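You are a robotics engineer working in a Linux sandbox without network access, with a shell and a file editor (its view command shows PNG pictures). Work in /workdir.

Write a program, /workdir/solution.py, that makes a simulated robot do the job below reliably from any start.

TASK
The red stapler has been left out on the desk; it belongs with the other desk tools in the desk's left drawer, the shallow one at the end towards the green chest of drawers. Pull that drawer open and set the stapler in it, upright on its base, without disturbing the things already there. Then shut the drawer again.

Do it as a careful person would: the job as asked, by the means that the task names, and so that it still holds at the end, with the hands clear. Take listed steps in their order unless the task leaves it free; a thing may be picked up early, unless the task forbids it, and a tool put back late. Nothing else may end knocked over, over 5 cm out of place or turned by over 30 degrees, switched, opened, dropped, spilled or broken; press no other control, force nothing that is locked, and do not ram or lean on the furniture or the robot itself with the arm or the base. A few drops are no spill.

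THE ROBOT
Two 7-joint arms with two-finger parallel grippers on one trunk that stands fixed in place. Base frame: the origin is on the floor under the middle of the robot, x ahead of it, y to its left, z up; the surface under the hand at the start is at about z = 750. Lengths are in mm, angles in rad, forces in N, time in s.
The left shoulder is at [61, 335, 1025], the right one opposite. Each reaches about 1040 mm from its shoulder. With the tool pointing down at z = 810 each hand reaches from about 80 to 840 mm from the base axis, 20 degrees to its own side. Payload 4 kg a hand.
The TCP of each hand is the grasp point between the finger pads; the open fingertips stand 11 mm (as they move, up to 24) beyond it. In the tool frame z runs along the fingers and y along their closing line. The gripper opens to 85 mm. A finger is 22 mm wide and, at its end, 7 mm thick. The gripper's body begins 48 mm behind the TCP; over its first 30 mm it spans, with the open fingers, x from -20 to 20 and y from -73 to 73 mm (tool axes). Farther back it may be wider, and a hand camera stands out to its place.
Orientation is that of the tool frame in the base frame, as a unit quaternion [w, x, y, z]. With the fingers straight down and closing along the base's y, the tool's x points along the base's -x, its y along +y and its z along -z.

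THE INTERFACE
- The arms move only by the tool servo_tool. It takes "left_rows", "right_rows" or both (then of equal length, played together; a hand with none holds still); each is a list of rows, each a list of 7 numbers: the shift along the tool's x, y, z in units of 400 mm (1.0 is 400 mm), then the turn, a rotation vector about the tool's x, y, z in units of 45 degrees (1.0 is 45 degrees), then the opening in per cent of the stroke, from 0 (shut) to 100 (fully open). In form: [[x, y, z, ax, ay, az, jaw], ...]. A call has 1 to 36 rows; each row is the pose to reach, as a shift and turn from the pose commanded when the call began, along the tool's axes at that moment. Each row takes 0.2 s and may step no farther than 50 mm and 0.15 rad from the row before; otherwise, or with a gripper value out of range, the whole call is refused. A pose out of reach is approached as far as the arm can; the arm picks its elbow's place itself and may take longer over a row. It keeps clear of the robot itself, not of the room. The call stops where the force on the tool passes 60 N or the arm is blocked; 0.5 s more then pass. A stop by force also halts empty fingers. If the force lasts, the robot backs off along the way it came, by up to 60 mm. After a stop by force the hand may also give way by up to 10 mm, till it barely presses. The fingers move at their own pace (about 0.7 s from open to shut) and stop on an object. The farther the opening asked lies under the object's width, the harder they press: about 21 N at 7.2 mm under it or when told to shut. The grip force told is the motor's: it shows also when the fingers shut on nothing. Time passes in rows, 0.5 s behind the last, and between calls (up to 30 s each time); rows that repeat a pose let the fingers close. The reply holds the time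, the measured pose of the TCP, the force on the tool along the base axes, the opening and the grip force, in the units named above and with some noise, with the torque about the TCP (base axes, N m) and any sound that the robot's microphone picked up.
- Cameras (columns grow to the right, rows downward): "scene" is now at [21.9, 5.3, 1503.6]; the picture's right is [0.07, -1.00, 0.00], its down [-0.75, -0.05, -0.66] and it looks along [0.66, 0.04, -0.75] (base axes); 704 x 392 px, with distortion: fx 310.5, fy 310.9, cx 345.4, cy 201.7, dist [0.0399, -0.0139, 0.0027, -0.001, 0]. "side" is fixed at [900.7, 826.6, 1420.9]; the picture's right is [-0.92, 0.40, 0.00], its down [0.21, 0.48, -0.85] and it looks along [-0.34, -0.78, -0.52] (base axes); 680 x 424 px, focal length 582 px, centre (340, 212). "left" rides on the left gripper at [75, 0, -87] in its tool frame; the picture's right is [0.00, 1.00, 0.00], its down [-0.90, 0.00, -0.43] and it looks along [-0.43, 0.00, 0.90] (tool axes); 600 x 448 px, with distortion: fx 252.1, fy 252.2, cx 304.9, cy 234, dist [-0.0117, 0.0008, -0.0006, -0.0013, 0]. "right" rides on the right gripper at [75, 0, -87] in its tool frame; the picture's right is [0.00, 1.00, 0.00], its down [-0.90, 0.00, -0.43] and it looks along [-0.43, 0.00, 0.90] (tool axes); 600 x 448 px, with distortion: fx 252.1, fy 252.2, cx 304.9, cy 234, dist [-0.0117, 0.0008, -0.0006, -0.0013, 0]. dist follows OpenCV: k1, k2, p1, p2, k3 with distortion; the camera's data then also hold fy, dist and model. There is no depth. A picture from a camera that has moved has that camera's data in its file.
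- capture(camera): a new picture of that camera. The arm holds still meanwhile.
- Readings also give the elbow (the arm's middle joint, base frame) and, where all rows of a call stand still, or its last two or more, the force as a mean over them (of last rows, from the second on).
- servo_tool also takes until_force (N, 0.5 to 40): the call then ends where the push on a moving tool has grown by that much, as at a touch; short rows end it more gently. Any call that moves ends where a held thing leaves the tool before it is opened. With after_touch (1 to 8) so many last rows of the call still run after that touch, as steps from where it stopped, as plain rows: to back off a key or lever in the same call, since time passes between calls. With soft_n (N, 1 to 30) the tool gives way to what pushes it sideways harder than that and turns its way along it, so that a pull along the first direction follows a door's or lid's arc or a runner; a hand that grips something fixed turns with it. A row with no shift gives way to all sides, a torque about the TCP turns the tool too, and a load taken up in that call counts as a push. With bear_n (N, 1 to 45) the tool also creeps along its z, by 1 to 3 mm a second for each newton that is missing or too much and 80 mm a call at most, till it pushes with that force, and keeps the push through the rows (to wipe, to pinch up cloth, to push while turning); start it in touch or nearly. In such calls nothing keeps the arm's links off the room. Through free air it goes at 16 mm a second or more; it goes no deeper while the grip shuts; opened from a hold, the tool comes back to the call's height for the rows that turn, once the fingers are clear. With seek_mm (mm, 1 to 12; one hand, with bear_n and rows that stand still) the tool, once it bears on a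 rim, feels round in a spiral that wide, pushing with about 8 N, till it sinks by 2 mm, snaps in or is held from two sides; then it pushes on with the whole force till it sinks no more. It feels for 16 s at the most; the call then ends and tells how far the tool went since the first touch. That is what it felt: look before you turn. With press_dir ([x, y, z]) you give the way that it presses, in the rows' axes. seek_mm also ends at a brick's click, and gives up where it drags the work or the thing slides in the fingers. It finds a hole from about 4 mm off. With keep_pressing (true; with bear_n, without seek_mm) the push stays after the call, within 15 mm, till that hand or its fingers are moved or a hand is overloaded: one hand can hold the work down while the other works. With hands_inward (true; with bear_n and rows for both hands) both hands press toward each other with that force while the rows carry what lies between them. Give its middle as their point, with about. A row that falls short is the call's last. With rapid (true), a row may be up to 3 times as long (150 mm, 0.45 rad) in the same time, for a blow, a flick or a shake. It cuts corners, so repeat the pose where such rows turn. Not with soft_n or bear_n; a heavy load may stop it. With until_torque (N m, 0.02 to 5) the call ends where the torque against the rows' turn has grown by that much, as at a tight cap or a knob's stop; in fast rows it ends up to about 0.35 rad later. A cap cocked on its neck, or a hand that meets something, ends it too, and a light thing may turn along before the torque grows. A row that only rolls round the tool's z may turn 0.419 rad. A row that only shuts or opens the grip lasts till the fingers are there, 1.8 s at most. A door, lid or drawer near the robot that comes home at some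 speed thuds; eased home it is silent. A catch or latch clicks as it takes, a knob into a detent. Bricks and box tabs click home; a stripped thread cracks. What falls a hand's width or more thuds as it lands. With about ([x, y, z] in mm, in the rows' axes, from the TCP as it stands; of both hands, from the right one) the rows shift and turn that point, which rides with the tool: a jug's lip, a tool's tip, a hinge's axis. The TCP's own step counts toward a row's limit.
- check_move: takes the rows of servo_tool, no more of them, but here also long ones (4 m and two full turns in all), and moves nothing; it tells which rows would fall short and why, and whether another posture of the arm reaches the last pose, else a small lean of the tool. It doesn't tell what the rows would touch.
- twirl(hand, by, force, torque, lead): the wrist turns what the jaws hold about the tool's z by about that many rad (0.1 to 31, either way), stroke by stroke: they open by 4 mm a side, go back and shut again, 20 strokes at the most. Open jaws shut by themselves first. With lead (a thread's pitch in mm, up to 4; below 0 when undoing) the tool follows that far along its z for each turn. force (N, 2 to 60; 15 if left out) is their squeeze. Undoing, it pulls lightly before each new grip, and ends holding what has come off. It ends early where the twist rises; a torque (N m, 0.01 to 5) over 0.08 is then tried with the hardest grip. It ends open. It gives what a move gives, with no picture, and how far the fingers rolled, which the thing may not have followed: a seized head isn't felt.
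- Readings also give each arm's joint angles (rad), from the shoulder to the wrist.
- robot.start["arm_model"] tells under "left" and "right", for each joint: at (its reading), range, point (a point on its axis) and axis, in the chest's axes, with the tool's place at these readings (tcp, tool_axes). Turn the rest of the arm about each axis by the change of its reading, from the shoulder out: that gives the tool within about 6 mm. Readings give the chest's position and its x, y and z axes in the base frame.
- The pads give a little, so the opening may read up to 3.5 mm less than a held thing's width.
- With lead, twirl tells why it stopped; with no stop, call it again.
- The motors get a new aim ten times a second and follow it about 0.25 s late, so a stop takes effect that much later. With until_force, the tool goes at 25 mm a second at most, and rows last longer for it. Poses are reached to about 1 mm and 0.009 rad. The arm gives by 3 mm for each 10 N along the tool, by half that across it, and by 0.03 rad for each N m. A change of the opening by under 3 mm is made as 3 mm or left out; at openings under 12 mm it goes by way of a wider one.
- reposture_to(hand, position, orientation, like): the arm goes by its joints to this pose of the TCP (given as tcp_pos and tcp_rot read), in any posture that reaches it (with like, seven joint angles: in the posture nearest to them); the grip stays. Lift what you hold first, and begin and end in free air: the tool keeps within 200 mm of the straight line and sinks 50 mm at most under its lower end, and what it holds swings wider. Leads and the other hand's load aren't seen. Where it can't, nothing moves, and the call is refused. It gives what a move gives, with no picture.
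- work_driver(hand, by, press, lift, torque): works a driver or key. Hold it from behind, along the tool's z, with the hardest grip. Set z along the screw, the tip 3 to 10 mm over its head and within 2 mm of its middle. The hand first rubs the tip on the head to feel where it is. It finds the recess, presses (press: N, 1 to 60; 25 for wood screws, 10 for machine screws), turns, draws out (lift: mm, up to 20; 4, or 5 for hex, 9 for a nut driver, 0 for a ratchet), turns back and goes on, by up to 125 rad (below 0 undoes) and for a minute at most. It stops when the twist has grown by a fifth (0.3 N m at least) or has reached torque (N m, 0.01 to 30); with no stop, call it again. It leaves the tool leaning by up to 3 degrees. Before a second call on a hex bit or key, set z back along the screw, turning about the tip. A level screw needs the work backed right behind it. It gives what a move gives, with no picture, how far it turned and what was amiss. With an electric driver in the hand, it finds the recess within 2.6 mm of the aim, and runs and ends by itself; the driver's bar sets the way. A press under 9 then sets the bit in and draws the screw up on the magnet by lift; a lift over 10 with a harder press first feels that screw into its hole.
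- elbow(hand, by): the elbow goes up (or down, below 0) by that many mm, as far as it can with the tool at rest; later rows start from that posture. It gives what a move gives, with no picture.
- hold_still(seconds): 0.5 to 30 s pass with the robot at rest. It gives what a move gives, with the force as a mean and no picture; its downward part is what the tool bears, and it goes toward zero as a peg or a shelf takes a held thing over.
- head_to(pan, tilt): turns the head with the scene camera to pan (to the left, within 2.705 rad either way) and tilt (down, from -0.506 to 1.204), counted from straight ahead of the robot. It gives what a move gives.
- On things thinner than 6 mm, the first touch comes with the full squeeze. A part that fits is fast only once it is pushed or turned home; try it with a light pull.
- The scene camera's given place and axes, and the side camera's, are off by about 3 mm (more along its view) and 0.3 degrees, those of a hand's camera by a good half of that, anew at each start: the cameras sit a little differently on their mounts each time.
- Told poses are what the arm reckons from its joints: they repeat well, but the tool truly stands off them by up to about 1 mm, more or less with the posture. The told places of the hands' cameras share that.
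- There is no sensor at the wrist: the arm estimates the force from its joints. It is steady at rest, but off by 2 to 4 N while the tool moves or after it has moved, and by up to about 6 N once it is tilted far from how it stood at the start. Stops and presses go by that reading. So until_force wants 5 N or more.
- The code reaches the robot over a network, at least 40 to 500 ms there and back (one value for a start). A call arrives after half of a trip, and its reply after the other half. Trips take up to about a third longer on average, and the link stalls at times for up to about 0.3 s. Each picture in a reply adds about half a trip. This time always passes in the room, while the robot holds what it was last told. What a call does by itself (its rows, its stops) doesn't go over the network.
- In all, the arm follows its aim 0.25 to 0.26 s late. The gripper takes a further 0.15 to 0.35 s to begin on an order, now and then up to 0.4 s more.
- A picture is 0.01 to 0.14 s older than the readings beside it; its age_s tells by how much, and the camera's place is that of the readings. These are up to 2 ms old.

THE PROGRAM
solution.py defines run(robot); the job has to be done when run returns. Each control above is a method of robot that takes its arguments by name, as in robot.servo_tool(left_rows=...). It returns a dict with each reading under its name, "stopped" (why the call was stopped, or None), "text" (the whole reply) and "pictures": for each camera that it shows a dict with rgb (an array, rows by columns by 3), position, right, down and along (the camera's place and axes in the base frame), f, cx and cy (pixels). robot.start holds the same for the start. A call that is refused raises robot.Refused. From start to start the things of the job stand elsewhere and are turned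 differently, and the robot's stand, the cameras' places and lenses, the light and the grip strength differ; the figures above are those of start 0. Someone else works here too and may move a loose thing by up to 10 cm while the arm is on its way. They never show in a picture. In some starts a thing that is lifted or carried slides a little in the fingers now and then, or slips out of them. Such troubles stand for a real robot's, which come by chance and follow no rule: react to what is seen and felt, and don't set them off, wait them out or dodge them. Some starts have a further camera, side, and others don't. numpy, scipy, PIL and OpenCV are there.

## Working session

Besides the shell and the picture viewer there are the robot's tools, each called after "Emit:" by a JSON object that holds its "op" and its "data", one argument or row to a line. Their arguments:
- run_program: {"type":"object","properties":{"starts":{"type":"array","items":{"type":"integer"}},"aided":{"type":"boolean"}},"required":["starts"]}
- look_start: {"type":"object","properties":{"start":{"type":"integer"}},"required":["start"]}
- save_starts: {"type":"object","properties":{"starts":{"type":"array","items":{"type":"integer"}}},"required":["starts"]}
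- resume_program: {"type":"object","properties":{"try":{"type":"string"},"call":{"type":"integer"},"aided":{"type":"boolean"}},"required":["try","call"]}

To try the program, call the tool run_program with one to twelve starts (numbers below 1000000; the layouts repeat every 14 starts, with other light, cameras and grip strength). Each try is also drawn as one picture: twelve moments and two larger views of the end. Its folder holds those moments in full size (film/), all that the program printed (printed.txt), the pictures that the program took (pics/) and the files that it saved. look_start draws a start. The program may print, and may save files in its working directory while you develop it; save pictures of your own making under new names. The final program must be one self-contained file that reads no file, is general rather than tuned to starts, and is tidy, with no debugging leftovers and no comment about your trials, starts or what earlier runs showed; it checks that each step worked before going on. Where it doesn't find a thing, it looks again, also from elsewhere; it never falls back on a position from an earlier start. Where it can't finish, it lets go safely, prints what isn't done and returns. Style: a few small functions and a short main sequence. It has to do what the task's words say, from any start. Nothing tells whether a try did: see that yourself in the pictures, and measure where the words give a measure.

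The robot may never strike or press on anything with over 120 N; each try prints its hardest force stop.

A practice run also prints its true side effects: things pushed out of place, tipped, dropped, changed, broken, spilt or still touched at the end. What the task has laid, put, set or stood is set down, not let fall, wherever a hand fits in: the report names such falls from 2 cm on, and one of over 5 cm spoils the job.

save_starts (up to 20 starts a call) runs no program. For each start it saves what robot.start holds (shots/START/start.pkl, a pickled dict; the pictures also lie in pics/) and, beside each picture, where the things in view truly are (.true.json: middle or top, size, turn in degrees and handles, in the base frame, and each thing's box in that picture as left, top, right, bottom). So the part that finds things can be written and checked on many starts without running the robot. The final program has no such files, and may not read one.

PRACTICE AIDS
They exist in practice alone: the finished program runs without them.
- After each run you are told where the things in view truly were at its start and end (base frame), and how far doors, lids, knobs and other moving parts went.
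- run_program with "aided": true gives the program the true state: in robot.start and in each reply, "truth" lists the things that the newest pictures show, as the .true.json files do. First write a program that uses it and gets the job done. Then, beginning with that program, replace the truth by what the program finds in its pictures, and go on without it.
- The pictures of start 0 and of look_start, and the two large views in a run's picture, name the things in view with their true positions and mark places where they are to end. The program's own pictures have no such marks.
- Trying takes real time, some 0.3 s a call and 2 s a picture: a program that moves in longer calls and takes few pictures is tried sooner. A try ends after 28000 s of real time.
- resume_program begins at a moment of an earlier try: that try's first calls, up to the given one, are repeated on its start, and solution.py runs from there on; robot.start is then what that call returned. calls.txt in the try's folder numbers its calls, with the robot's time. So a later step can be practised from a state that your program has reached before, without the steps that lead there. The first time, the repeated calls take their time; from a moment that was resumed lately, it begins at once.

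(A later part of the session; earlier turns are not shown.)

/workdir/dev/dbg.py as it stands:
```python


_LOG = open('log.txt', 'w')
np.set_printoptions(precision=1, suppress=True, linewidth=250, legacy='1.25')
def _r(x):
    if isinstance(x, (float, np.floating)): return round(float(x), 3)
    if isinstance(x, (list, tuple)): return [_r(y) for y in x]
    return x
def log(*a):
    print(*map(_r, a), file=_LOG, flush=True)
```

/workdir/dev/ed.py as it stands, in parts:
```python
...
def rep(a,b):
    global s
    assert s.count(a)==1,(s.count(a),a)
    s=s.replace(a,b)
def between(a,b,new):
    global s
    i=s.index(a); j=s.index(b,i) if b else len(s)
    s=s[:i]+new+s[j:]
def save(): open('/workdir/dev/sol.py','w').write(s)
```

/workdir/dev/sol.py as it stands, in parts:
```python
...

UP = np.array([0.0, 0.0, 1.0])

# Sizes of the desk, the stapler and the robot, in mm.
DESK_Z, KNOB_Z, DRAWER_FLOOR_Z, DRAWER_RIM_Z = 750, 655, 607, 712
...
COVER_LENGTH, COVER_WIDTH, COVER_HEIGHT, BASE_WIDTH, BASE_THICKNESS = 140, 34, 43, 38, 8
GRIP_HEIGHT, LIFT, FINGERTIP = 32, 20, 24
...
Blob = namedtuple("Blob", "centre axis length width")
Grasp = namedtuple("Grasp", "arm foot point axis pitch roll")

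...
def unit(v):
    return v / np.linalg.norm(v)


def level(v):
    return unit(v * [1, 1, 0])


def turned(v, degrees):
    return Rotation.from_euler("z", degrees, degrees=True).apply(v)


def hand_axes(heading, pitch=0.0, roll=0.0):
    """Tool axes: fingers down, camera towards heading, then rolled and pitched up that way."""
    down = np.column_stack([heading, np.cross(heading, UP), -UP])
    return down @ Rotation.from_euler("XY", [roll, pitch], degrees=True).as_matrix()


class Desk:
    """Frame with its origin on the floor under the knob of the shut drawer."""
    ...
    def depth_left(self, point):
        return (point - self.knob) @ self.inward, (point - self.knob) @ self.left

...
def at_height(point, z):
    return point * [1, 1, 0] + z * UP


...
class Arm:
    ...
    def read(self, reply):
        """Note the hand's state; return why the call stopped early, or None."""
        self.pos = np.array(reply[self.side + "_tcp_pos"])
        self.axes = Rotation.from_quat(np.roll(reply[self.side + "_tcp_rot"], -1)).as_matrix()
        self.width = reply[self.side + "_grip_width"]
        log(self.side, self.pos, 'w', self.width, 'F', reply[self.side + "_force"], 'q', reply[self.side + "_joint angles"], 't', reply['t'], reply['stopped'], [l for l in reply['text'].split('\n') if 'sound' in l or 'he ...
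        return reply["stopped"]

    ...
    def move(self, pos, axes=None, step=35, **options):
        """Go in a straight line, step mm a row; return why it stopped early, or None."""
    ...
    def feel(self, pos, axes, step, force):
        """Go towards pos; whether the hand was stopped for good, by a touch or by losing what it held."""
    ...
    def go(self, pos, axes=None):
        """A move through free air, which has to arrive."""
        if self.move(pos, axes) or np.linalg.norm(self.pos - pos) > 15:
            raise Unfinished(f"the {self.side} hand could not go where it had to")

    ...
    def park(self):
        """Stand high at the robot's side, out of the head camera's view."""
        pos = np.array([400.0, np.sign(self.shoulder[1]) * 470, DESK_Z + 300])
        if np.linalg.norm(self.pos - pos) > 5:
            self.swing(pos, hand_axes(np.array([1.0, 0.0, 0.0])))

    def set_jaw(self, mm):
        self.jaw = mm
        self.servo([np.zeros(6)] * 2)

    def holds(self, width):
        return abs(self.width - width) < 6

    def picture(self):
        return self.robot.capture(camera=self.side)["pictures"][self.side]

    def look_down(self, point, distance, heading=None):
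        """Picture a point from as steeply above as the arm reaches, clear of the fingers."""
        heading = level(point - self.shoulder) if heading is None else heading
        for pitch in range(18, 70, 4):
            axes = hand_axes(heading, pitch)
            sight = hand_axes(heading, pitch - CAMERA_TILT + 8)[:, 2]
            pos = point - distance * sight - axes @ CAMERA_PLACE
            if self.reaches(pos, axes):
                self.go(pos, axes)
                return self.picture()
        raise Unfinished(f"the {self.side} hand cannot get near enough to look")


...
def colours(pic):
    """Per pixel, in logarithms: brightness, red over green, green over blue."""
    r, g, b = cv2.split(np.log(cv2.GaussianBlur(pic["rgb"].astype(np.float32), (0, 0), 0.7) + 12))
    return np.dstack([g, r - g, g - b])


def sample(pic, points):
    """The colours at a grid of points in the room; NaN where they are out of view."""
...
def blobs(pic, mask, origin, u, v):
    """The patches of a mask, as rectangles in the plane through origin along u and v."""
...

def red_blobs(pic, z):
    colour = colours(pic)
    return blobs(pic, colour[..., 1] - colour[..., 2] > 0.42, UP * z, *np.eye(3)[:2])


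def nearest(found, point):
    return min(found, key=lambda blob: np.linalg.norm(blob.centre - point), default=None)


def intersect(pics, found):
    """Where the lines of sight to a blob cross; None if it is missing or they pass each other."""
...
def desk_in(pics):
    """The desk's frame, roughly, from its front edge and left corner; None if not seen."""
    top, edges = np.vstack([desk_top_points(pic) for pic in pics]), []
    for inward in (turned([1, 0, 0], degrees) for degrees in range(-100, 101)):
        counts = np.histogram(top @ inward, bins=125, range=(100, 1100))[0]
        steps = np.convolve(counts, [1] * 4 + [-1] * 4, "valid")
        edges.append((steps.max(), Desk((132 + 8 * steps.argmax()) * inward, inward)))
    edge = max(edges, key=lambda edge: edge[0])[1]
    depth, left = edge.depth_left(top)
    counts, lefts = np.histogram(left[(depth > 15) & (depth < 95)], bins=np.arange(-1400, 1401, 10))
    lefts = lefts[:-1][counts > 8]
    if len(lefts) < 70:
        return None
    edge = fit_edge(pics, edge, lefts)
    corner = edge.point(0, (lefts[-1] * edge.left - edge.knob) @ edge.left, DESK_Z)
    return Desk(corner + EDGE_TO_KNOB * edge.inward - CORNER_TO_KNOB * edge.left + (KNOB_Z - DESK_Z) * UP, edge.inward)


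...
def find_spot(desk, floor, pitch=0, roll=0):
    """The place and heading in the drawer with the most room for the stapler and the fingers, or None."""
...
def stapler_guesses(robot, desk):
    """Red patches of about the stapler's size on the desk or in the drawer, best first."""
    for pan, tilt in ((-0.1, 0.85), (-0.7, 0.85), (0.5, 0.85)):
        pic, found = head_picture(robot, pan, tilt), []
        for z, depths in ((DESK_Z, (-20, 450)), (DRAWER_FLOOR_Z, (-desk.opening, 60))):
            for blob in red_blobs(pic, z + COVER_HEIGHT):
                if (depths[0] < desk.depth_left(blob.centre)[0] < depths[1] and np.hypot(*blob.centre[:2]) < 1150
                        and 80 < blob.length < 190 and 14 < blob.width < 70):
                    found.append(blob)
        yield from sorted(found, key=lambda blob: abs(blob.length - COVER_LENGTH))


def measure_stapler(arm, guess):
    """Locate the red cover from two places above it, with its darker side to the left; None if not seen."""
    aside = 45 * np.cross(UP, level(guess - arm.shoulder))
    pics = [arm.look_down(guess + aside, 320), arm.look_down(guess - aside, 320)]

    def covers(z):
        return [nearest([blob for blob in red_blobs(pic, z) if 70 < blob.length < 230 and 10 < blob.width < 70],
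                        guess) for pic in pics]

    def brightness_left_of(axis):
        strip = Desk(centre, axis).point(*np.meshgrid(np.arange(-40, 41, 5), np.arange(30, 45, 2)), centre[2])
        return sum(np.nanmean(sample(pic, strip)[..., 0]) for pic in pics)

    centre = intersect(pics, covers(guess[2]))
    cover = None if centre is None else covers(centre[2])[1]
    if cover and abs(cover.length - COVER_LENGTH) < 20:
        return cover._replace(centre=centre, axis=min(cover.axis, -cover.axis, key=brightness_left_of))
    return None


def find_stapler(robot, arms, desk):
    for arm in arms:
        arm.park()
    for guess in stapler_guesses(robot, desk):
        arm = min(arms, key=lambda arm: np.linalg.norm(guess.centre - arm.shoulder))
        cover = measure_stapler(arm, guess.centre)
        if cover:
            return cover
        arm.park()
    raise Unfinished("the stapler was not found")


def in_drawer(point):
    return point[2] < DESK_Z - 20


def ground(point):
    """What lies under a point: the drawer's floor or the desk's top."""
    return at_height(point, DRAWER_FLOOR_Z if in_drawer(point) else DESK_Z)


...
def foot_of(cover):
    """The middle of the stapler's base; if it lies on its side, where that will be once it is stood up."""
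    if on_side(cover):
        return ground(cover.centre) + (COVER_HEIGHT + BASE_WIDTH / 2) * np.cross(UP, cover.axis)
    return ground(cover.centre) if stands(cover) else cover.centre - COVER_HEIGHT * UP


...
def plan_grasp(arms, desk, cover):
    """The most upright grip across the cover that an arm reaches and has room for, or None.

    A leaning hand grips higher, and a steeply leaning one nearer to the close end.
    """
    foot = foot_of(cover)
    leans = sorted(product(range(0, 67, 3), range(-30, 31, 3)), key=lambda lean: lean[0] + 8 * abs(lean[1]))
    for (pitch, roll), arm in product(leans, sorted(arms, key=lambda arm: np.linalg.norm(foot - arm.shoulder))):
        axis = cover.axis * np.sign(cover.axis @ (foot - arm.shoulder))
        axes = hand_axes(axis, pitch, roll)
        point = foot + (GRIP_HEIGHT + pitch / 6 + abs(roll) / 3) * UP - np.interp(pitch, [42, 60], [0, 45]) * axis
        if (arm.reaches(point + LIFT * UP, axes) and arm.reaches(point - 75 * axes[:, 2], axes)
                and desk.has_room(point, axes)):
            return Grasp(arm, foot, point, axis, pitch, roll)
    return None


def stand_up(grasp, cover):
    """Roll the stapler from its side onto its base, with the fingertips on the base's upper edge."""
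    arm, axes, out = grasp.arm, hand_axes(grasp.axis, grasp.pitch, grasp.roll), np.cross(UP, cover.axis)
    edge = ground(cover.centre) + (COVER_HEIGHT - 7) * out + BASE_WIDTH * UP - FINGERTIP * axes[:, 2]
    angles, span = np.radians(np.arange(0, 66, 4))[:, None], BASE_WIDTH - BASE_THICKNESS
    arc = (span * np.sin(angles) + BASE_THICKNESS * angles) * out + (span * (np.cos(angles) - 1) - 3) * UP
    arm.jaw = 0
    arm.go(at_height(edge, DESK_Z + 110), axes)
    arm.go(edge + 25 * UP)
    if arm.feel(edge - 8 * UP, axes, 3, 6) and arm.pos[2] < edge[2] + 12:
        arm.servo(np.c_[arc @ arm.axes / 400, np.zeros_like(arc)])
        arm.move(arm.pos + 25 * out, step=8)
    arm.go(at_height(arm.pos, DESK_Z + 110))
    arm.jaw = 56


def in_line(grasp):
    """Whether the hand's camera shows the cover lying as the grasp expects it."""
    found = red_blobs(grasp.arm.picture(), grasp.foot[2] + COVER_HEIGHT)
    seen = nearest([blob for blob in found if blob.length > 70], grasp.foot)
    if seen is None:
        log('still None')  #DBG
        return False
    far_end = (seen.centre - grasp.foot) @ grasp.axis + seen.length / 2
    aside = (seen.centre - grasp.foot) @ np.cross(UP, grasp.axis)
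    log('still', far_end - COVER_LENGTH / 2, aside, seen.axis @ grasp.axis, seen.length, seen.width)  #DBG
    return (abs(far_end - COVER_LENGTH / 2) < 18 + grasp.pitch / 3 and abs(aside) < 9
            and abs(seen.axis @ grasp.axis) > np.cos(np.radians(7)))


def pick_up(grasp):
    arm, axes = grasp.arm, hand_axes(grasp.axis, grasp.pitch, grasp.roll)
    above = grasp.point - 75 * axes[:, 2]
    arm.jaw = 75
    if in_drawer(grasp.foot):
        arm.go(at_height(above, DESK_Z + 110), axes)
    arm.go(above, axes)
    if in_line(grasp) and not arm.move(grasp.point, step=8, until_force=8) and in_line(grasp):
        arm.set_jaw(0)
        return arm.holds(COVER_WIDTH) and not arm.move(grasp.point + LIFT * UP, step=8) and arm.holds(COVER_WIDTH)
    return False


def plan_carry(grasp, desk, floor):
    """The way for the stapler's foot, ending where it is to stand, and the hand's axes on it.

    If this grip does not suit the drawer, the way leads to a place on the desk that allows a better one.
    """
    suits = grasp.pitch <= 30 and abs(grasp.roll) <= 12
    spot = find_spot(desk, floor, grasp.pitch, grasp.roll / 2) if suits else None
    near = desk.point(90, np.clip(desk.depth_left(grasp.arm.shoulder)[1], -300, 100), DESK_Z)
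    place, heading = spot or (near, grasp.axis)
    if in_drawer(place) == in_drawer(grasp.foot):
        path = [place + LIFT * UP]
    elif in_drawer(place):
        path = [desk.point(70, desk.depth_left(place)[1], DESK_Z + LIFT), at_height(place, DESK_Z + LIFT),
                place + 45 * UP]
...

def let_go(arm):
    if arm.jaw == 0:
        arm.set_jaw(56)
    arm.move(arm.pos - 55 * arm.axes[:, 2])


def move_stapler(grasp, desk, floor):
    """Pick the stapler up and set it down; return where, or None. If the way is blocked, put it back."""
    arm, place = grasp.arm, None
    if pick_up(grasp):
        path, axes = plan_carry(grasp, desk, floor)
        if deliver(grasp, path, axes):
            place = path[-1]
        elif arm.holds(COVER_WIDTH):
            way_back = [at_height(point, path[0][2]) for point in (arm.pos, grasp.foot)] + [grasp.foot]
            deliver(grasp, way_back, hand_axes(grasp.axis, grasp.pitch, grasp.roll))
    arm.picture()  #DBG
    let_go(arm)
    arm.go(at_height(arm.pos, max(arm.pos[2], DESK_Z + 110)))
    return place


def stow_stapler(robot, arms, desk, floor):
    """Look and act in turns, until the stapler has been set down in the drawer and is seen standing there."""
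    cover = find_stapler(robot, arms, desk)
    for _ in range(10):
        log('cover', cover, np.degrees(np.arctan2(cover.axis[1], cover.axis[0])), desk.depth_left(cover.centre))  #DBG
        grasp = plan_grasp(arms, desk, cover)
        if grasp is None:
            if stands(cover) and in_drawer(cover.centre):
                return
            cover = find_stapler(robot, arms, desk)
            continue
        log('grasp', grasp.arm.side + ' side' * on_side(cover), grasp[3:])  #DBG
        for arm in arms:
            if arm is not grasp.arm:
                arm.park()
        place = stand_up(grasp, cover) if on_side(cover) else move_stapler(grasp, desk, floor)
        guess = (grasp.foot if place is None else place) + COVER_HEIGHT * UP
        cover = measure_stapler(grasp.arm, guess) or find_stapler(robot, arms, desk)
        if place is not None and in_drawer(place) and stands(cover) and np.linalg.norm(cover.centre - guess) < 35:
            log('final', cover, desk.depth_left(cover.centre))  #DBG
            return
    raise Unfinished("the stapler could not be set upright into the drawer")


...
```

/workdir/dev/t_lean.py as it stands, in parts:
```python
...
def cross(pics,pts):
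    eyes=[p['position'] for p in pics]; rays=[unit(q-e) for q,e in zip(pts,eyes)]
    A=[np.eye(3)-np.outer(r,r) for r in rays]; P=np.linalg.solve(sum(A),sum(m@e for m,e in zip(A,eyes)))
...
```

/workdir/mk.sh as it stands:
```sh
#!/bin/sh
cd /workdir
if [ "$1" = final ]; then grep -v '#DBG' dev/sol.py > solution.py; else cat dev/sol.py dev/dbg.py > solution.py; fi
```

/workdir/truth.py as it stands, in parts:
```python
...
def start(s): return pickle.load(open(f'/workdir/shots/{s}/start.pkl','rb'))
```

View /workdir/pics/a.png

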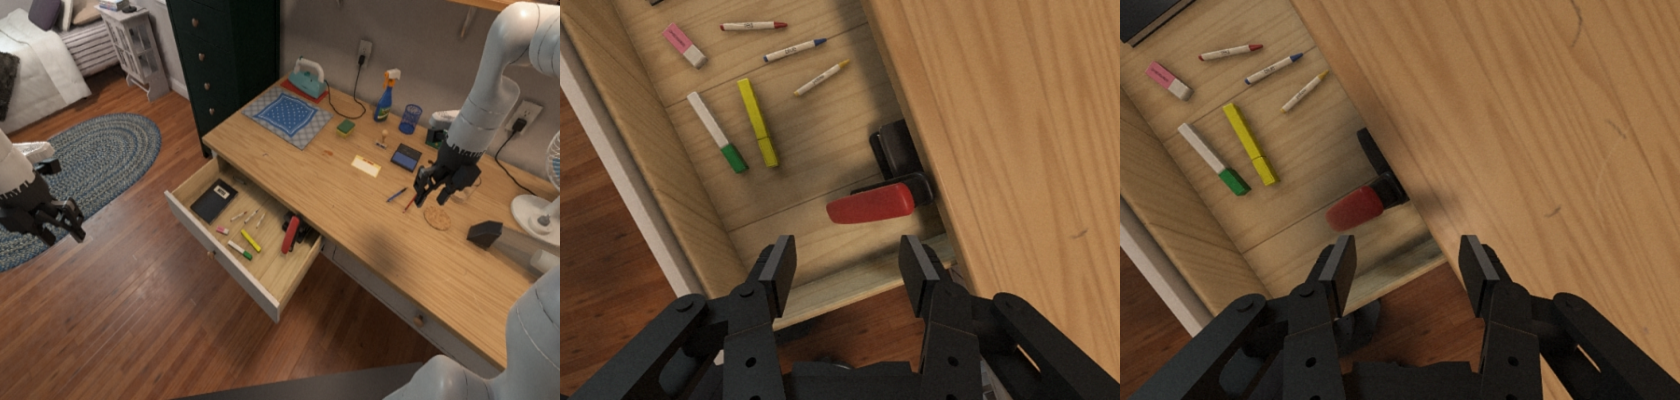

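```bash
cd /workdir/dev && cp sol.py sol_v1.py && cat ed.py && python3 - <<'E'
from ed import *
rep('UP = np.array([0.0, 0.0, 1.0])\n','AHEAD, UP = np.array([1.0, 0.0, 0.0]), np.array([0.0, 0.0, 1.0])\n')
rep('Grasp = namedtuple("Grasp", "arm foot point axis pitch roll")','Grasp = namedtuple("Grasp", "arm foot point axes axis pitch roll")')
rep('''def hand_axes(heading, pitch=0.0, roll=0.0):
    """Tool axes: fingers down, camera towards heading, then rolled and pitched up that way."""
    down = np.column_stack([heading, np.cross(heading, UP), -UP])
''','''def top_side(axis):
    return unit(UP - axis[2] * axis)


def hand_axes(heading, pitch=0.0, roll=0.0):
    """Tool axes: fingers down, camera towards heading, then rolled and pitched up that way."""
    down = np.column_stack([heading, np.cross(heading, top_side(heading)), -top_side(heading)])
''')
rep('hand_axes(np.array([1.0, 0.0, 0.0]))','hand_axes(AHEAD)')
rep('turned([1, 0, 0], degrees)','turned(AHEAD, degrees)')
rep('''    def look_down(self, point, distance, heading=None):
        """Picture a point from as steeply above as the arm reaches, clear of the fingers."""
        heading = level(point - self.shoulder) if heading is None else heading
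''','''    def look_down(self, point, distance, heading):
        """Picture a point from as steeply above as the arm reaches, clear of the fingers."""
''')
rep('''def red_blobs(pic, z):
    colour = colours(pic)
    return blobs(pic, colour[..., 1] - colour[..., 2] > 0.42, UP * z, *np.eye(3)[:2])
''','''def red_blobs(pic, origin, slope=AHEAD):
    colour = colours(pic)
    return blobs(pic, colour[..., 1] - colour[..., 2] > 0.42, origin, slope, level(np.cross(UP, slope)))


def end_of(blob, way):
    return blob.centre + blob.length / 2 * blob.axis * np.sign(blob.axis @ way)
''')
rep('red_blobs(pic, z + COVER_HEIGHT):','red_blobs(pic, (z + COVER_HEIGHT) * UP):')
between('def measure_stapler(arm, guess):','def find_stapler(','''def cover_in(pic, point, slope=AHEAD):
    """The long red patch that lies nearest to a point; None if there is none."""
    return nearest([blob for blob in red_blobs(pic, point, slope) if 60 < blob.length < 230 and 10 < blob.width < 70],
                   point)


def slope_of(pics, centre):
    """The line through the ends of a cover that is propped up on something; else a level one."""
    seen = [cover_in(pic, centre) for pic in pics]
    if centre[2] < ground(centre)[2] + COVER_HEIGHT + 16 or not all(seen):
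        return AHEAD
    ends = [intersect(pics, [blob._replace(centre=end_of(blob, way)) for blob in seen])
            for way in (seen[0].axis, -seen[0].axis)]
    return AHEAD if any(end is None for end in ends) else unit(ends[0] - ends[1])


def measure_stapler(arm, desk, guess):
    """Locate the red cover from two places above it, with its darker side to the left; None if not seen."""
    heading = desk.inward if in_drawer(guess) else level(guess - arm.shoulder)
    pics = [arm.look_down(guess + aside * np.cross(UP, heading), 320, heading) for aside in (45, -45)]

    def brightness_left_of(axis):
        strip = Desk(centre, axis).point(*np.meshgrid(np.arange(-40, 41, 5), np.arange(30, 45, 2)), centre[2])
        return sum(np.nanmean(sample(pic, strip)[..., 0]) for pic in pics)

    centre = intersect(pics, [cover_in(pic, guess) for pic in pics])
    cover = None if centre is None else cover_in(pics[1], centre, slope_of(pics, centre))
    if cover and abs(cover.length - COVER_LENGTH) < 20:
        return cover._replace(centre=centre, axis=min(cover.axis, -cover.axis, key=brightness_left_of))
    return None


''')
rep('measure_stapler(arm, guess.centre)','measure_stapler(arm, desk, guess.centre)')
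rep('measure_stapler(grasp.arm, guess)','measure_stapler(grasp.arm, desk, guess)')
rep('cover.centre - COVER_HEIGHT * UP\n','cover.centre - COVER_HEIGHT * top_side(cover.axis)\n')
rep('''        axis = cover.axis * np.sign(cover.axis @ (foot - arm.shoulder))
        axes = hand_axes(axis, pitch, roll)
        point = foot + (GRIP_HEIGHT + pitch / 6 + abs(roll) / 3) * UP - np.interp(pitch, [42, 60], [0, 45]) * axis
''','''        axis = cover.axis * np.sign(level(cover.axis) @ (foot - arm.shoulder))
        axes, height = hand_axes(axis, pitch, roll), GRIP_HEIGHT + pitch / 6 + abs(roll) / 3
        point = foot + height * top_side(axis) - np.interp(pitch, [42, 60], [0, 45]) * axis
''')
rep('Grasp(arm, foot, point, axis, pitch, roll)','Grasp(arm, foot, point, axes, axis, pitch, roll)')
rep('arm, axes, out = grasp.arm, hand_axes(grasp.axis, grasp.pitch, grasp.roll), np.cross','arm, axes, out = grasp.arm, grasp.axes, np.cross')
between('def in_line(grasp):','def let_go(arm):','''def in_line(grasp):
    """Whether the hand's camera shows the cover lying as the grasp expects it."""
    seen = cover_in(grasp.arm.picture(), grasp.foot + COVER_HEIGHT * top_side(grasp.axis), grasp.axis)
    if seen is None:
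        log('still None')  #DBG
        return False
    far_end = (end_of(seen, grasp.axis) - grasp.foot) @ grasp.axis
    aside = (seen.centre - grasp.foot) @ level(np.cross(UP, grasp.axis))
    log('still', far_end - COVER_LENGTH / 2, aside, seen.axis @ grasp.axis, seen.length, seen.width)  #DBG
    return (abs(far_end - COVER_LENGTH / 2) < 18 + grasp.pitch / 3 and abs(aside) < 9
            and abs(seen.axis @ grasp.axis) > np.cos(np.radians(7)))


def grip(grasp):
    """Close the fingers on the cover, if it has stayed where it was; whether they hold it."""
    arm, above = grasp.arm, grasp.point - 75 * grasp.axes[:, 2]
    arm.jaw = 75
    if in_drawer(grasp.foot):
        arm.go(at_height(above, DESK_Z + 110), grasp.axes)
    arm.go(above, grasp.axes)
    if in_line(grasp) and not arm.move(grasp.point, step=8, until_force=8) and in_line(grasp):
        arm.set_jaw(0)
    return arm.holds(COVER_WIDTH)


def end_in_hand(arm):
    """The held cover's far end in the tool's axes, its distance judged by its width; NaN if not seen."""
    pic = arm.picture()
    seen, eye = cover_in(pic, arm.pos), pic["position"]
    if seen is None:
        log('inhand None')  #DBG
        return np.full(3, np.nan)
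    return arm.axes.T @ (eye + (end_of(seen, arm.axes[:, 0]) - eye) * COVER_WIDTH / seen.width - arm.pos)


def plan_carry(grasp, desk, floor):
    """The way for the stapler's foot, ending where it is to stand, and the hand's axes on it.

    If this grip does not suit the drawer, the way leads to a place on the desk that allows a better one.
    """
    suits = grasp.pitch <= 30 and abs(grasp.roll) <= 12
    spot = find_spot(desk, floor, grasp.pitch, grasp.roll / 2) if suits else None
    near = desk.point(90, np.clip(desk.depth_left(grasp.arm.shoulder)[1], -300, 100), DESK_Z)
    place, heading = spot or (near, level(grasp.axis))
    height = grasp.foot[2] + abs(grasp.axis[2]) * COVER_LENGTH / 2 + LIFT
    if in_drawer(place) == in_drawer(grasp.foot):
        way = [at_height(place, height)]
    elif in_drawer(place):
        way = [desk.point(70, desk.depth_left(place)[1], height), at_height(place, height), place + 45 * UP]
    else:
        clear = desk.point(-170, desk.depth_left(grasp.foot)[1], height)
        way = [clear, at_height(clear, DESK_Z + 45), place + 45 * UP]
    return [grasp.foot + LIFT * UP, *way, place], hand_axes(heading, grasp.pitch, grasp.roll / 2)


def deliver(grasp, desk, path, axes):
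    """Carry the stapler along the path and feel it down; return where it came to rest, or None.

    A slide in the fingers is allowed for; before the desk's edge, a long one ends the way for a new grip.
    """
    arm, (*way, place) = grasp.arm, path
    foot, gripped, slide = grasp.axes.T @ (grasp.foot - grasp.point), end_in_hand(arm), np.zeros(3)
    for point, turn in zip(way, [arm.axes] + [axes] * len(way)):
        if arm.move(point - turn @ (foot + slide), turn, step=20) or not arm.holds(COVER_WIDTH):
            return None
        slide = np.nan_to_num(end_in_hand(arm) - gripped)
        log('slide', slide, np.linalg.norm(slide), true_foot(arm) - foot)  #DBG
        if np.linalg.norm(slide) > 10 and in_drawer(place) and desk.depth_left(point)[0] > 0:
            place = at_height(arm.pos + turn @ (foot + slide), DESK_Z)
            break
    goal = place - turn @ (foot + slide)
    arm.feel(goal - 2 * UP, turn, 5, 6)
    return place if arm.holds(COVER_WIDTH) and arm.pos[2] < goal[2] + 42 else None


''')
between('    arm, place = grasp.arm, None\n','    arm.picture()  #DBG','''    arm, place = grasp.arm, None
    if grip(grasp):
        path, axes = plan_carry(grasp, desk, floor)
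        place = deliver(grasp, desk, path, axes)
        if place is None and arm.holds(COVER_WIDTH):
            deliver(grasp, desk, [at_height(arm.pos, path[0][2]), path[0], grasp.foot], grasp.axes)
''')
rep("grasp[3:])  #DBG","grasp[4:])  #DBG")
rep('''        return self.robot.capture(camera=self.side)["pictures"][self.side]
''','''        self.last = self.robot.capture(camera=self.side); return self.last["pictures"][self.side]  #DBG
        return self.robot.capture(camera=self.side)["pictures"][self.side]
''')
rep("        log('cover', cover,","        log('truth', [true_stapler(arm) for arm in arms], 'tilt', np.degrees(np.arcsin(cover.axis[2])))  #DBG\n        log('cover', cover,")
save()
E
cat >> dbg.py <<'E'
def true_stapler(arm):
    return next(((x['centre'], x['yaw'], x['tilt']) for x in getattr(arm, 'last', {}).get('truth', []) if x['name'] == 'stapler'), None)
def true_foot(arm):
    s = true_stapler(arm)
    return np.full(3, np.nan) if s is None else arm.axes.T @ (np.array(s[0]) - 16 * UP - arm.pos)
E
cd .. && ./mk.sh && python3 -m pyflakes solution.py 2>/dev/null; python3 -c "import ast;ast.parse(open('solution.py').read())"; diff dev/sol_v1.py dev/sol.py | grep -c '^[<>]'
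```

```text
s=open('/workdir/dev/sol.py').read()
def rep(a,b):
    global s
    assert s.count(a)==1,(s.count(a),a)
    s=s.replace(a,b)
def between(a,b,new):
    global s
    i=s.index(a); j=s.index(b,i) if b else len(s)
    s=s[:i]+new+s[j:]
def save(): open('/workdir/dev/sol.py','w').write(s)
156
```

Emit:
{"op": "run_program", "data": {
  "starts": [218,220,69,92,97,93,58,79,200,203,208,210],
  "aided": true
}}

```text
start 218: the program ran to its end; ended at 148 s after 70 calls; force stops 0; side effects: none; picture: runs/024_start218/film.png
truly, at the start (base frame, mm): desk left drawer middle [964.0, -246.0, 633.0], slid to 0.0 (shut 0.0, open 380.0); stapler middle [837.0, -358.0, 766.0], turned -112.0 degrees; stapler arm middle [837.0, -359.0, 791.0], turned to -0.0 degrees (shut 0.0, open 9.0); pen middle [674.0, -660.0, 755.0], turned -65.0 degrees; pencil middle [646.0, -716.0, 754.0], turned -53.0 degrees
truly, at the end (base frame, mm): desk left drawer middle [964.0, -246.0, 633.0], slid to 0.0 (shut 0.0, open 380.0); stapler middle [794.0, -371.0, 623.0], turned 136.0 degrees; stapler arm middle [793.0, -370.0, 648.0], turned to -0.0 degrees (shut 0.0, open 9.0); pen middle [674.0, -660.0, 755.0], turned -65.0 degrees
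truly, parts that move: desk left drawer slides from 0 (shut) to 380 (open) mm: 0 at the start, 0 to 340 on the way, 0 at the end; stapler arm turns from 0 (shut) to 9 (open) degrees: -0 at the start, -0 to -0 on the way, -0 at the end; notebook cover turns from 0 (shut) to 175 (open) degrees: -0 at the start, -0 to -0 on the way, -0 at the end; hole punch lever turns from 0 (shut) to 16 (open) degrees: -0 at the start, -0 to -0 on the way, -0 at the end
The stapler stands in the drawer, and the drawer is shut.

start 220: the program ran to its end; ended at 142 s after 69 calls; force stops 0; side effects: none; picture: runs/024_start220/film.png
truly, at the start (base frame, mm): desk left drawer middle [928.0, -140.0, 633.0], slid to 0.0 (shut 0.0, open 380.0); stapler middle [798.0, -44.0, 766.0], turned -145.0 degrees; stapler arm middle [797.0, -45.0, 791.0], turned to -0.0 degrees (shut 0.0, open 9.0)
truly, at the end (base frame, mm): desk left drawer middle [928.0, -140.0, 633.0], slid to -0.0 (shut 0.0, open 380.0); stapler middle [738.0, -278.0, 623.0], turned 135.0 degrees; pen middle [627.0, -603.0, 755.0], turned -65.0 degrees; coaster middle [523.0, -707.0, 753.0], turned -135.0 degrees; pencil middle [599.0, -660.0, 754.0], turned -53.0 degrees; stapler arm middle [737.0, -277.0, 648.0], turned to -0.0 degrees (shut 0.0, open 9.0)
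truly, parts that move: desk left drawer slides from 0 (shut) to 380 (open) mm: 0 at the start, 0 to 331.8 on the way, -0 at the end; stapler arm turns from 0 (shut) to 9 (open) degrees: -0 at the start, -0 to -0 on the way, -0 at the end; notebook cover turns from 0 (shut) to 175 (open) degrees: -0 at the start, -0 to -0 on the way, -0 at the end; hole punch lever turns from 0 (shut) to 16 (open) degrees: -0 at the start, -0 to -0 on the way, -0 at the end
The stapler stands in the drawer, and the drawer is shut.

start 69: the program ran to its end; ended at 154 s after 69 calls; force stops 0; side effects: none; picture: runs/024_start69/film.png
truly, at the start (base frame, mm): desk left drawer middle [964.0, -175.0, 633.0], slid to 0.0 (shut 0.0, open 380.0); stapler middle [723.0, -259.0, 766.0], turned -64.0 degrees; stapler arm middle [724.0, -261.0, 791.0], turned to -0.0 degrees (shut 0.0, open 9.0)
truly, at the end (base frame, mm): desk left drawer middle [964.0, -175.0, 633.0], slid to 0.0 (shut 0.0, open 380.0); stapler middle [772.0, -316.0, 623.0], turned -45.0 degrees; pen middle [674.0, -627.0, 755.0], turned -65.0 degrees; coaster middle [559.0, -742.0, 753.0], turned -135.0 degrees; pencil middle [646.0, -684.0, 754.0], turned -53.0 degrees
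truly, parts that move: desk left drawer slides from 0 (shut) to 380 (open) mm: 0 at the start, 0 to 336.5 on the way, 0 at the end; stapler arm turns from 0 (shut) to 9 (open) degrees: -0 at the start, -0 to -0 on the way, -0 at the end; notebook cover turns from 0 (shut) to 175 (open) degrees: -0 at the start, -0 to -0 on the way, -0 at the end; hole punch lever turns from 0 (shut) to 16 (open) degrees: -0 at the start, -0 to -0 on the way, -0 at the end
The stapler stands in the drawer, and the drawer is shut.

start 92: the program ran to its end; ended at 161 s after 70 calls; force stops 0; side effects: none; picture: runs/024_start92/film.png
truly, at the start (base frame, mm): desk left drawer middle [964.0, -246.0, 633.0], slid to 0.0 (shut 0.0, open 380.0); stapler middle [837.0, -358.0, 766.0], turned -112.0 degrees; pen middle [674.0, -660.0, 755.0], turned -65.0 degrees; stapler arm middle [837.0, -359.0, 791.0], turned to -0.0 degrees (shut 0.0, open 9.0); pencil middle [646.0, -716.0, 754.0], turned -53.0 degrees
truly, at the end (base frame, mm): desk left drawer middle [964.0, -246.0, 633.0], slid to 0.0 (shut 0.0, open 380.0); stapler middle [773.0, -389.0, 623.0], turned 136.0 degrees; pen middle [674.0, -660.0, 755.0], turned -65.0 degrees
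truly, parts that move: desk left drawer slides from 0 (shut) to 380 (open) mm: 0 at the start, 0 to 339.9 on the way, 0 at the end; stapler arm turns from 0 (shut) to 9 (open) degrees: -0 at the start, -0 to 0.1 on the way, -0 at the end; notebook cover turns from 0 (shut) to 175 (open) degrees: -0 at the start, -0 to -0 on the way, -0 at the end; hole punch lever turns from 0 (shut) to 16 (open) degrees: -0 at the start, -0 to -0 on the way, -0 at the end
The stapler stands in the drawer, and the drawer is shut.

start 97: the program ran to its end; ended at 161 s after 69 calls; force stops 0; side effects: none; picture: runs/024_start97/film.png
truly, at the start (base frame, mm): desk left drawer middle [964.0, -175.0, 633.0], slid to 0.0 (shut 0.0, open 380.0); stapler middle [723.0, -259.0, 766.0], turned -64.0 degrees; stapler arm middle [724.0, -261.0, 791.0], turned to -0.0 degrees (shut 0.0, open 9.0)
truly, at the end (base frame, mm): desk left drawer middle [964.0, -175.0, 633.0], slid to 0.0 (shut 0.0, open 380.0); stapler middle [780.0, -305.0, 623.0], turned -46.0 degrees; pen middle [674.0, -627.0, 755.0], turned -65.0 degrees; coaster middle [559.0, -742.0, 753.0], turned -135.0 degrees; pencil middle [646.0, -684.0, 754.0], turned -53.0 degrees; stapler arm middle [781.0, -306.0, 648.0], turned to -0.0 degrees (shut 0.0, open 9.0)
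truly, parts that move: desk left drawer slides from 0 (shut) to 380 (open) mm: 0 at the start, 0 to 340.6 on the way, 0 at the end; stapler arm turns from 0 (shut) to 9 (open) degrees: -0 at the start, -0 to 0.2 on the way, -0 at the end; notebook cover turns from 0 (shut) to 175 (open) degrees: -0 at the start, -0 to -0 on the way, -0 at the end; hole punch lever turns from 0 (shut) to 16 (open) degrees: -0 at the start, -0 to -0 on the way, -0 at the end
The stapler stands in the drawer, and the drawer is shut.

start 93: the program ran to its end; ended at 147 s after 69 calls; force stops 0; side effects: none; picture: runs/024_start93/film.png
truly, at the start (base frame, mm): desk left drawer middle [964.0, -246.0, 633.0], slid to 0.0 (shut 0.0, open 380.0); stapler middle [638.0, -423.0, 766.0], turned -138.0 degrees; stapler arm middle [637.0, -424.0, 791.0], turned to -0.0 degrees (shut 0.0, open 9.0); pen middle [664.0, -708.0, 755.0], turned -65.0 degrees; pencil middle [636.0, -764.0, 754.0], turned -53.0 degrees
truly, at the end (base frame, mm): desk left drawer middle [964.0, -246.0, 633.0], slid to 0.0 (shut 0.0, open 380.0); stapler middle [772.0, -388.0, 623.0], turned 136.0 degrees; stapler arm middle [771.0, -387.0, 648.0], turned to -0.0 degrees (shut 0.0, open 9.0)
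truly, parts that move: desk left drawer slides from 0 (shut) to 380 (open) mm: 0 at the start, 0 to 329 on the way, 0 at the end; stapler arm turns from 0 (shut) to 9 (open) degrees: -0 at the start, -0 to 0.1 on the way, -0 at the end; notebook cover turns from 0 (shut) to 175 (open) degrees: -0 at the start, -0 to -0 on the way, -0 at the end; hole punch lever turns from 0 (shut) to 16 (open) degrees: -0 at the start, -0 to -0 on the way, -0 at the end
The stapler stands in the drawer, and the drawer is shut.

start 58: the program ran to its end; ended at 197 s after 117 calls; force stops 0; side effects: none; picture: runs/024_start58/film.png
truly, at the start (base frame, mm): desk left drawer middle [928.0, -210.0, 633.0], slid to 0.0 (shut 0.0, open 380.0); stapler middle [806.0, -147.0, 766.0], turned -48.0 degrees; stapler arm middle [807.0, -148.0, 791.0], turned to -0.0 degrees (shut 0.0, open 9.0)
truly, at the end (base frame, mm): desk left drawer middle [928.0, -210.0, 633.0], slid to 0.0 (shut 0.0, open 380.0); stapler middle [734.0, -352.0, 623.0], turned -44.0 degrees; pen middle [640.0, -626.0, 755.0], turned -65.0 degrees; pencil middle [612.0, -682.0, 754.0], turned -53.0 degrees; coaster middle [523.0, -778.0, 753.0], turned -135.0 degrees
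truly, parts that move: desk left drawer slides from 0 (shut) to 380 (open) mm: 0 at the start, 0 to 338.1 on the way, 0 at the end; stapler arm turns from 0 (shut) to 9 (open) degrees: -0 at the start, -0 to 0.8 on the way, -0 at the end; notebook cover turns from 0 (shut) to 175 (open) degrees: -0 at the start, -0 to -0 on the way, -0 at the end; hole punch lever turns from 0 (shut) to 16 (open) degrees: -0 at the start, -0 to -0 on the way, -0 at the end
The stapler stands in the drawer, and the drawer is shut.

start 79: the program ran to its end; ended at 173 s after 89 calls; force stops 0; side effects: none; picture: runs/024_start79/film.png
truly, at the start (base frame, mm): desk left drawer middle [964.0, -246.0, 633.0], slid to 0.0 (shut 0.0, open 380.0); stapler middle [638.0, -423.0, 766.0], turned -138.0 degrees; stapler arm middle [637.0, -424.0, 791.0], turned to -0.0 degrees (shut 0.0, open 9.0)
truly, at the end (base frame, mm): desk left drawer middle [964.0, -246.0, 633.0], slid to 0.0 (shut 0.0, open 380.0); stapler middle [771.0, -386.0, 623.0], turned 134.0 degrees; stapler arm middle [770.0, -385.0, 648.0], turned to -0.0 degrees (shut 0.0, open 9.0)
truly, parts that move: desk left drawer slides from 0 (shut) to 380 (open) mm: 0 at the start, 0 to 334.2 on the way, 0 at the end; stapler arm turns from 0 (shut) to 9 (open) degrees: -0 at the start, -0 to 1.8 on the way, -0 at the end; notebook cover turns from 0 (shut) to 175 (open) degrees: -0 at the start, -0 to -0 on the way, -0 at the end; hole punch lever turns from 0 (shut) to 16 (open) degrees: -0 at the start, -0 to -0 on the way, -0 at the end
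The stapler stands in the drawer, and the drawer is shut.

start 200: the program ran to its end; ended at 216 s after 106 calls; force stops 0; side effects: none; picture: runs/024_start200/film.png
truly, at the start (base frame, mm): desk left drawer middle [964.0, -175.0, 633.0], slid to 0.0 (shut 0.0, open 380.0); stapler middle [922.0, -8.0, 766.0], turned -176.0 degrees
truly, at the end (base frame, mm): desk left drawer middle [964.0, -175.0, 633.0], slid to 0.0 (shut 0.0, open 380.0); stapler middle [792.0, -300.0, 623.0], turned 136.0 degrees; pen middle [673.0, -628.0, 755.0], turned -65.0 degrees; coaster middle [559.0, -742.0, 753.0], turned -135.0 degrees; pencil middle [645.0, -684.0, 754.0], turned -53.0 degrees; stapler arm middle [791.0, -299.0, 648.0], turned to -0.0 degrees (shut 0.0, open 9.0)
truly, parts that move: desk left drawer slides from 0 (shut) to 380 (open) mm: 0 at the start, 0 to 335.2 on the way, 0 at the end; stapler arm turns from 0 (shut) to 9 (open) degrees: -0 at the start, -0 to -0 on the way, -0 at the end; notebook cover turns from 0 (shut) to 175 (open) degrees: -0 at the start, -0 to -0 on the way, -0 at the end; hole punch lever turns from 0 (shut) to 16 (open) degrees: -0 at the start, -0 to -0 on the way, -0 at the end
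The stapler stands in the drawer, and the drawer is shut.

start 203: the program ran to its end; ended at 152 s after 70 calls; force stops 0; side effects: none; picture: runs/024_start203/film.png
truly, at the start (base frame, mm): desk left drawer middle [964.0, -246.0, 633.0], slid to 0.0 (shut 0.0, open 380.0); stapler middle [748.0, -175.0, 766.0], turned 45.0 degrees; stapler arm middle [749.0, -174.0, 791.0], turned to -0.0 degrees (shut 0.0, open 9.0)
truly, at the end (base frame, mm): desk left drawer middle [964.0, -246.0, 633.0], slid to 0.0 (shut 0.0, open 380.0); stapler middle [779.0, -386.0, 623.0], turned -42.0 degrees
truly, parts that move: desk left drawer slides from 0 (shut) to 380 (open) mm: 0 at the start, 0 to 341 on the way, 0 at the end; stapler arm turns from 0 (shut) to 9 (open) degrees: -0 at the start, -0 to -0 on the way, -0 at the end; notebook cover turns from 0 (shut) to 175 (open) degrees: -0 at the start, -0 to -0 on the way, -0 at the end; hole punch lever turns from 0 (shut) to 16 (open) degrees: -0 at the start, -0 to -0 on the way, -0 at the end
The stapler stands in the drawer, and the drawer is shut.

start 208: the program ran to its end; ended at 134 s after 69 calls; force stops 0; side effects: none; picture: runs/024_start208/film.png
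truly, at the start (base frame, mm): desk left drawer middle [955.0, 157.0, 633.0], slid to 0.0 (shut 0.0, open 380.0); stapler middle [830.0, -215.0, 766.0], turned -11.0 degrees; stapler arm middle [831.0, -215.0, 791.0], turned to -0.0 degrees (shut 0.0, open 9.0)
truly, at the end (base frame, mm): desk left drawer middle [955.0, 157.0, 633.0], slid to 0.0 (shut 0.0, open 380.0); stapler middle [919.0, -72.0, 623.0], turned 1.0 degrees
truly, parts that move: desk left drawer slides from 0 (shut) to 380 (open) mm: 0 at the start, 0 to 337.4 on the way, 0 at the end; stapler arm turns from 0 (shut) to 9 (open) degrees: -0 at the start, -0 to 0.3 on the way, -0 at the end; notebook cover turns from 0 (shut) to 175 (open) degrees: -0 at the start, -0 to -0 on the way, -0 at the end; hole punch lever turns from 0 (shut) to 16 (open) degrees: -0 at the start, -0 to -0 on the way, -0 at the end; desk right drawer slides from 0 (shut) to 380 (open) mm: 0 at the start, 0 to 0 on the way, 0 at the end
The stapler stands in the drawer, and the drawer is shut.

start 210: the program ran to its end; ended at 215 s after 99 calls; force stops 0; side effects: none; picture: runs/024_start210/film.png
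truly, at the start (base frame, mm): desk left drawer middle [893.0, -175.0, 633.0], slid to 0.0 (shut 0.0, open 380.0); stapler middle [788.0, -326.0, 766.0], turned -144.0 degrees; stapler arm middle [787.0, -327.0, 791.0], turned to -0.0 degrees (shut 0.0, open 9.0)
truly, at the end (base frame, mm): desk left drawer middle [893.0, -175.0, 633.0], slid to 0.0 (shut 0.0, open 380.0); stapler middle [702.0, -314.0, 623.0], turned 135.0 degrees; pen middle [598.0, -633.0, 755.0], turned -65.0 degrees; pencil middle [569.0, -689.0, 754.0], turned -53.0 degrees; coaster middle [488.0, -742.0, 753.0], turned -135.0 degrees; stapler arm middle [701.0, -313.0, 648.0], turned to -0.0 degrees (shut 0.0, open 9.0)
truly, parts that move: desk left drawer slides from 0 (shut) to 380 (open) mm: 0 at the start, 0 to 333.6 on the way, 0 at the end; stapler arm turns from 0 (shut) to 9 (open) degrees: -0 at the start, -0 to 2.4 on the way, -0 at the end; notebook cover turns from 0 (shut) to 175 (open) degrees: -0 at the start, -0 to -0 on the way, -0 at the end; hole punch lever turns from 0 (shut) to 16 (open) degrees: -0 at the start, -0 to -0 on the way, -0 at the end
The stapler stands in the drawer, and the drawer is shut.
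```

```bash
cd /workdir && cat > dev/slides.sh <<'E'
#!/bin/sh
cd /workdir
for d in runs/$1*; do echo "${d#runs/} $(grep -h '^grasp\|^slide\|^inhand\|^still None\|held thing\|passed its limit\|blocked\|DROPPED' $d/log.txt | sed -E 's/^grasp (.)[a-z]* (s?).*\), ([0-9-]+), ([0-9-]+)\]/\n   G\1\2(\3,\4)/; s/^slide (\[[^]]*\]) [0-9.]+ (\[[^]]*\])/\1~\2/; s/^[a-z]* (\[[^]]*\]).*held thing.*/LOST\1/; s/^[a-z]* (\[[^]]*\]).*passed its limit.*/HIT\1/' | sed -E 's/~\[nan[^]]*\]//; s/([0-9])\.[0-9]?/\1/g; s/-0\b/0/g; s/\[ +/[/g; s/ +\]/]/g; s/([0-9]) +/\1 /g' | tr '\n' ' ') $(cat $d/printed.txt | grep -v 'The stapler stands')"; done
E
chmod +x dev/slides.sh; dev/slides.sh 024
```

```text
024_start200     Gr(45,0) [-2 0 1]~[1 1 0] [-2 0 3]~[0 0 3]     Gr(0,0) [0 2 20]~[0 1 19]     Gr(0,0) [0 0 0]~[0 1 0] [-1 0 0]~[0 2 0] [0 0 0]~[0 0 0] [0 0 0]~[0 2 0]  
024_start203     Gr(3,0) [0 -3 0]~[2 -1 -1] [0 -1 0]~[1 -1 -2] [1 0 -1]~[0 -1 -1] [0 2 -1]~[1 0 -1]  
024_start208     Gr(15,0) [0 0 0]~[0 0 -1] [0 4 3]~[0 -1 -1] [0 0 0]~[0 0 -1] [0 5 1]~[0 0 0]  
024_start210     Gr(6,0)     Gr(6,0) [0 1 0]~[-1 0 0] [13 1 25]~[12 0 23]     Gr(0,0) [0 -1 0]~[2 0 0] [0 0 0]~[1 0 1] [0 -1 -1]~[1 0 0] [0 0 -1]~[1 0 0]  
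024_start218     Gr(24,-6) [0 0 -1]~[0 0 -1] [0 1 0]~[0 0 0] [1 0 0]~[0 2 1] [0 1 0]~[0 3 1]  
024_start220     Gr(18,0) [0 0 0]~[0 0 0] [0 3 0]~[0 0 0] [0 2 0]~[0 0 0] [0 3 0]~[0 0 0]  
024_start58     Gr(33,0) [0 0 0]~[1 1 0] [0 -1 0]~[1 1 0]     Gr(0,0)     Gr(0,0) [-1 -3 23]~[-1 0 23]     Gr(0,0) [0 0 0]~[0 0 -1] [0 0 0]~[0 0 0] [0 0 -1]~[0 0 -1] [0 1 0]~[0 1 -2]  
024_start69     Gr(0,0) [0 0 0]~[0 0 0] [0 1 0]~[0 0 0] [0 -1 -1]~[1 0 -1] [0 0 -1]~[0 1 -2]  
024_start79     Gr(0,0) [0 3 0]~[0 0 0] [-2 1 17]~[-4 1 19]     Gr(0,0) [0 0 0]~[-1 1 0] [0 0 0]~[-1 0 0] [0 1 0]~[-1 0 -1] [0 1 0]~[-1 1 0]  
024_start92     Gr(27,-6) [0 0 1]~[1 -1 0] [0 0 1]~[0 0 0] [0 -1 0]~[0 0 0] [0 0 1]~[0 0 -1]  
024_start93     Gr(0,0) [0 0 1]~[0 0 0] [0 1 0]~[0 0 0] [0 1 0]~[0 0 0] [0 0 0]~[0 0 0]  
024_start97     Gr(0,0) [0 0 0]~[0 0 0] [0 0 0]~[0 0 0] [0 2 -2]~[0 0 0] [0 0 0]~[0 0 0]  
```

```bash
cd /workdir/dev && python3 - <<'E'
from ed import *
rep('slide = np.nan_to_num(end_in_hand(arm) - gripped)','slide = np.nan_to_num(end_in_hand(arm) - gripped) * [1, 0, 1]')
save()
E
cat > harness_drop.py <<'E'

_deliver, _n = deliver, [0]
_run = run
MODE = [None]
RANGE = (0.6, 0.85)
def deliver(grasp, desk, path, axes):
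    if in_drawer(path[-1]) and not in_drawer(grasp.foot) and _n[0] == 0:
        _n[0] = 1
        arm, points = grasp.arm, np.array(path) + grasp.point - grasp.foot
        arm.move(points[0], step=20)
        arm.move(points[1], axes, step=20)
        f = MODE[0]
        goal = points[1] + f * (points[2] - points[1])
        shift = arm.axes.T @ (goal - arm.pos)
        k = int(np.linalg.norm(shift) / 20) + 1
        rows = [[*map(float, shift * (i + 1) / k / 400), 0, 0, 0, 0 if i < k - 2 else 48] for i in range(k + 3)]
        arm.read(arm.robot.servo_tool(**{arm.side + '_rows': rows}))
        arm.robot.hold_still(seconds=1.0)
        arm.set_jaw(0)
        log('DROPPED at', f)
        return None
    return _deliver(grasp, desk, path, axes)
def run(robot):
    import zlib
    h = zlib.crc32(robot.start['pictures']['scene']['rgb'].tobytes())
    MODE[0] = RANGE[0] + (RANGE[1] - RANGE[0]) * (h % 1000) / 1000
    print('drop at', round(MODE[0], 2))
    _run(robot)
E
cd .. && cat dev/sol.py dev/dbg.py dev/harness_drop.py > solution.py
```

```text
(no output)
```

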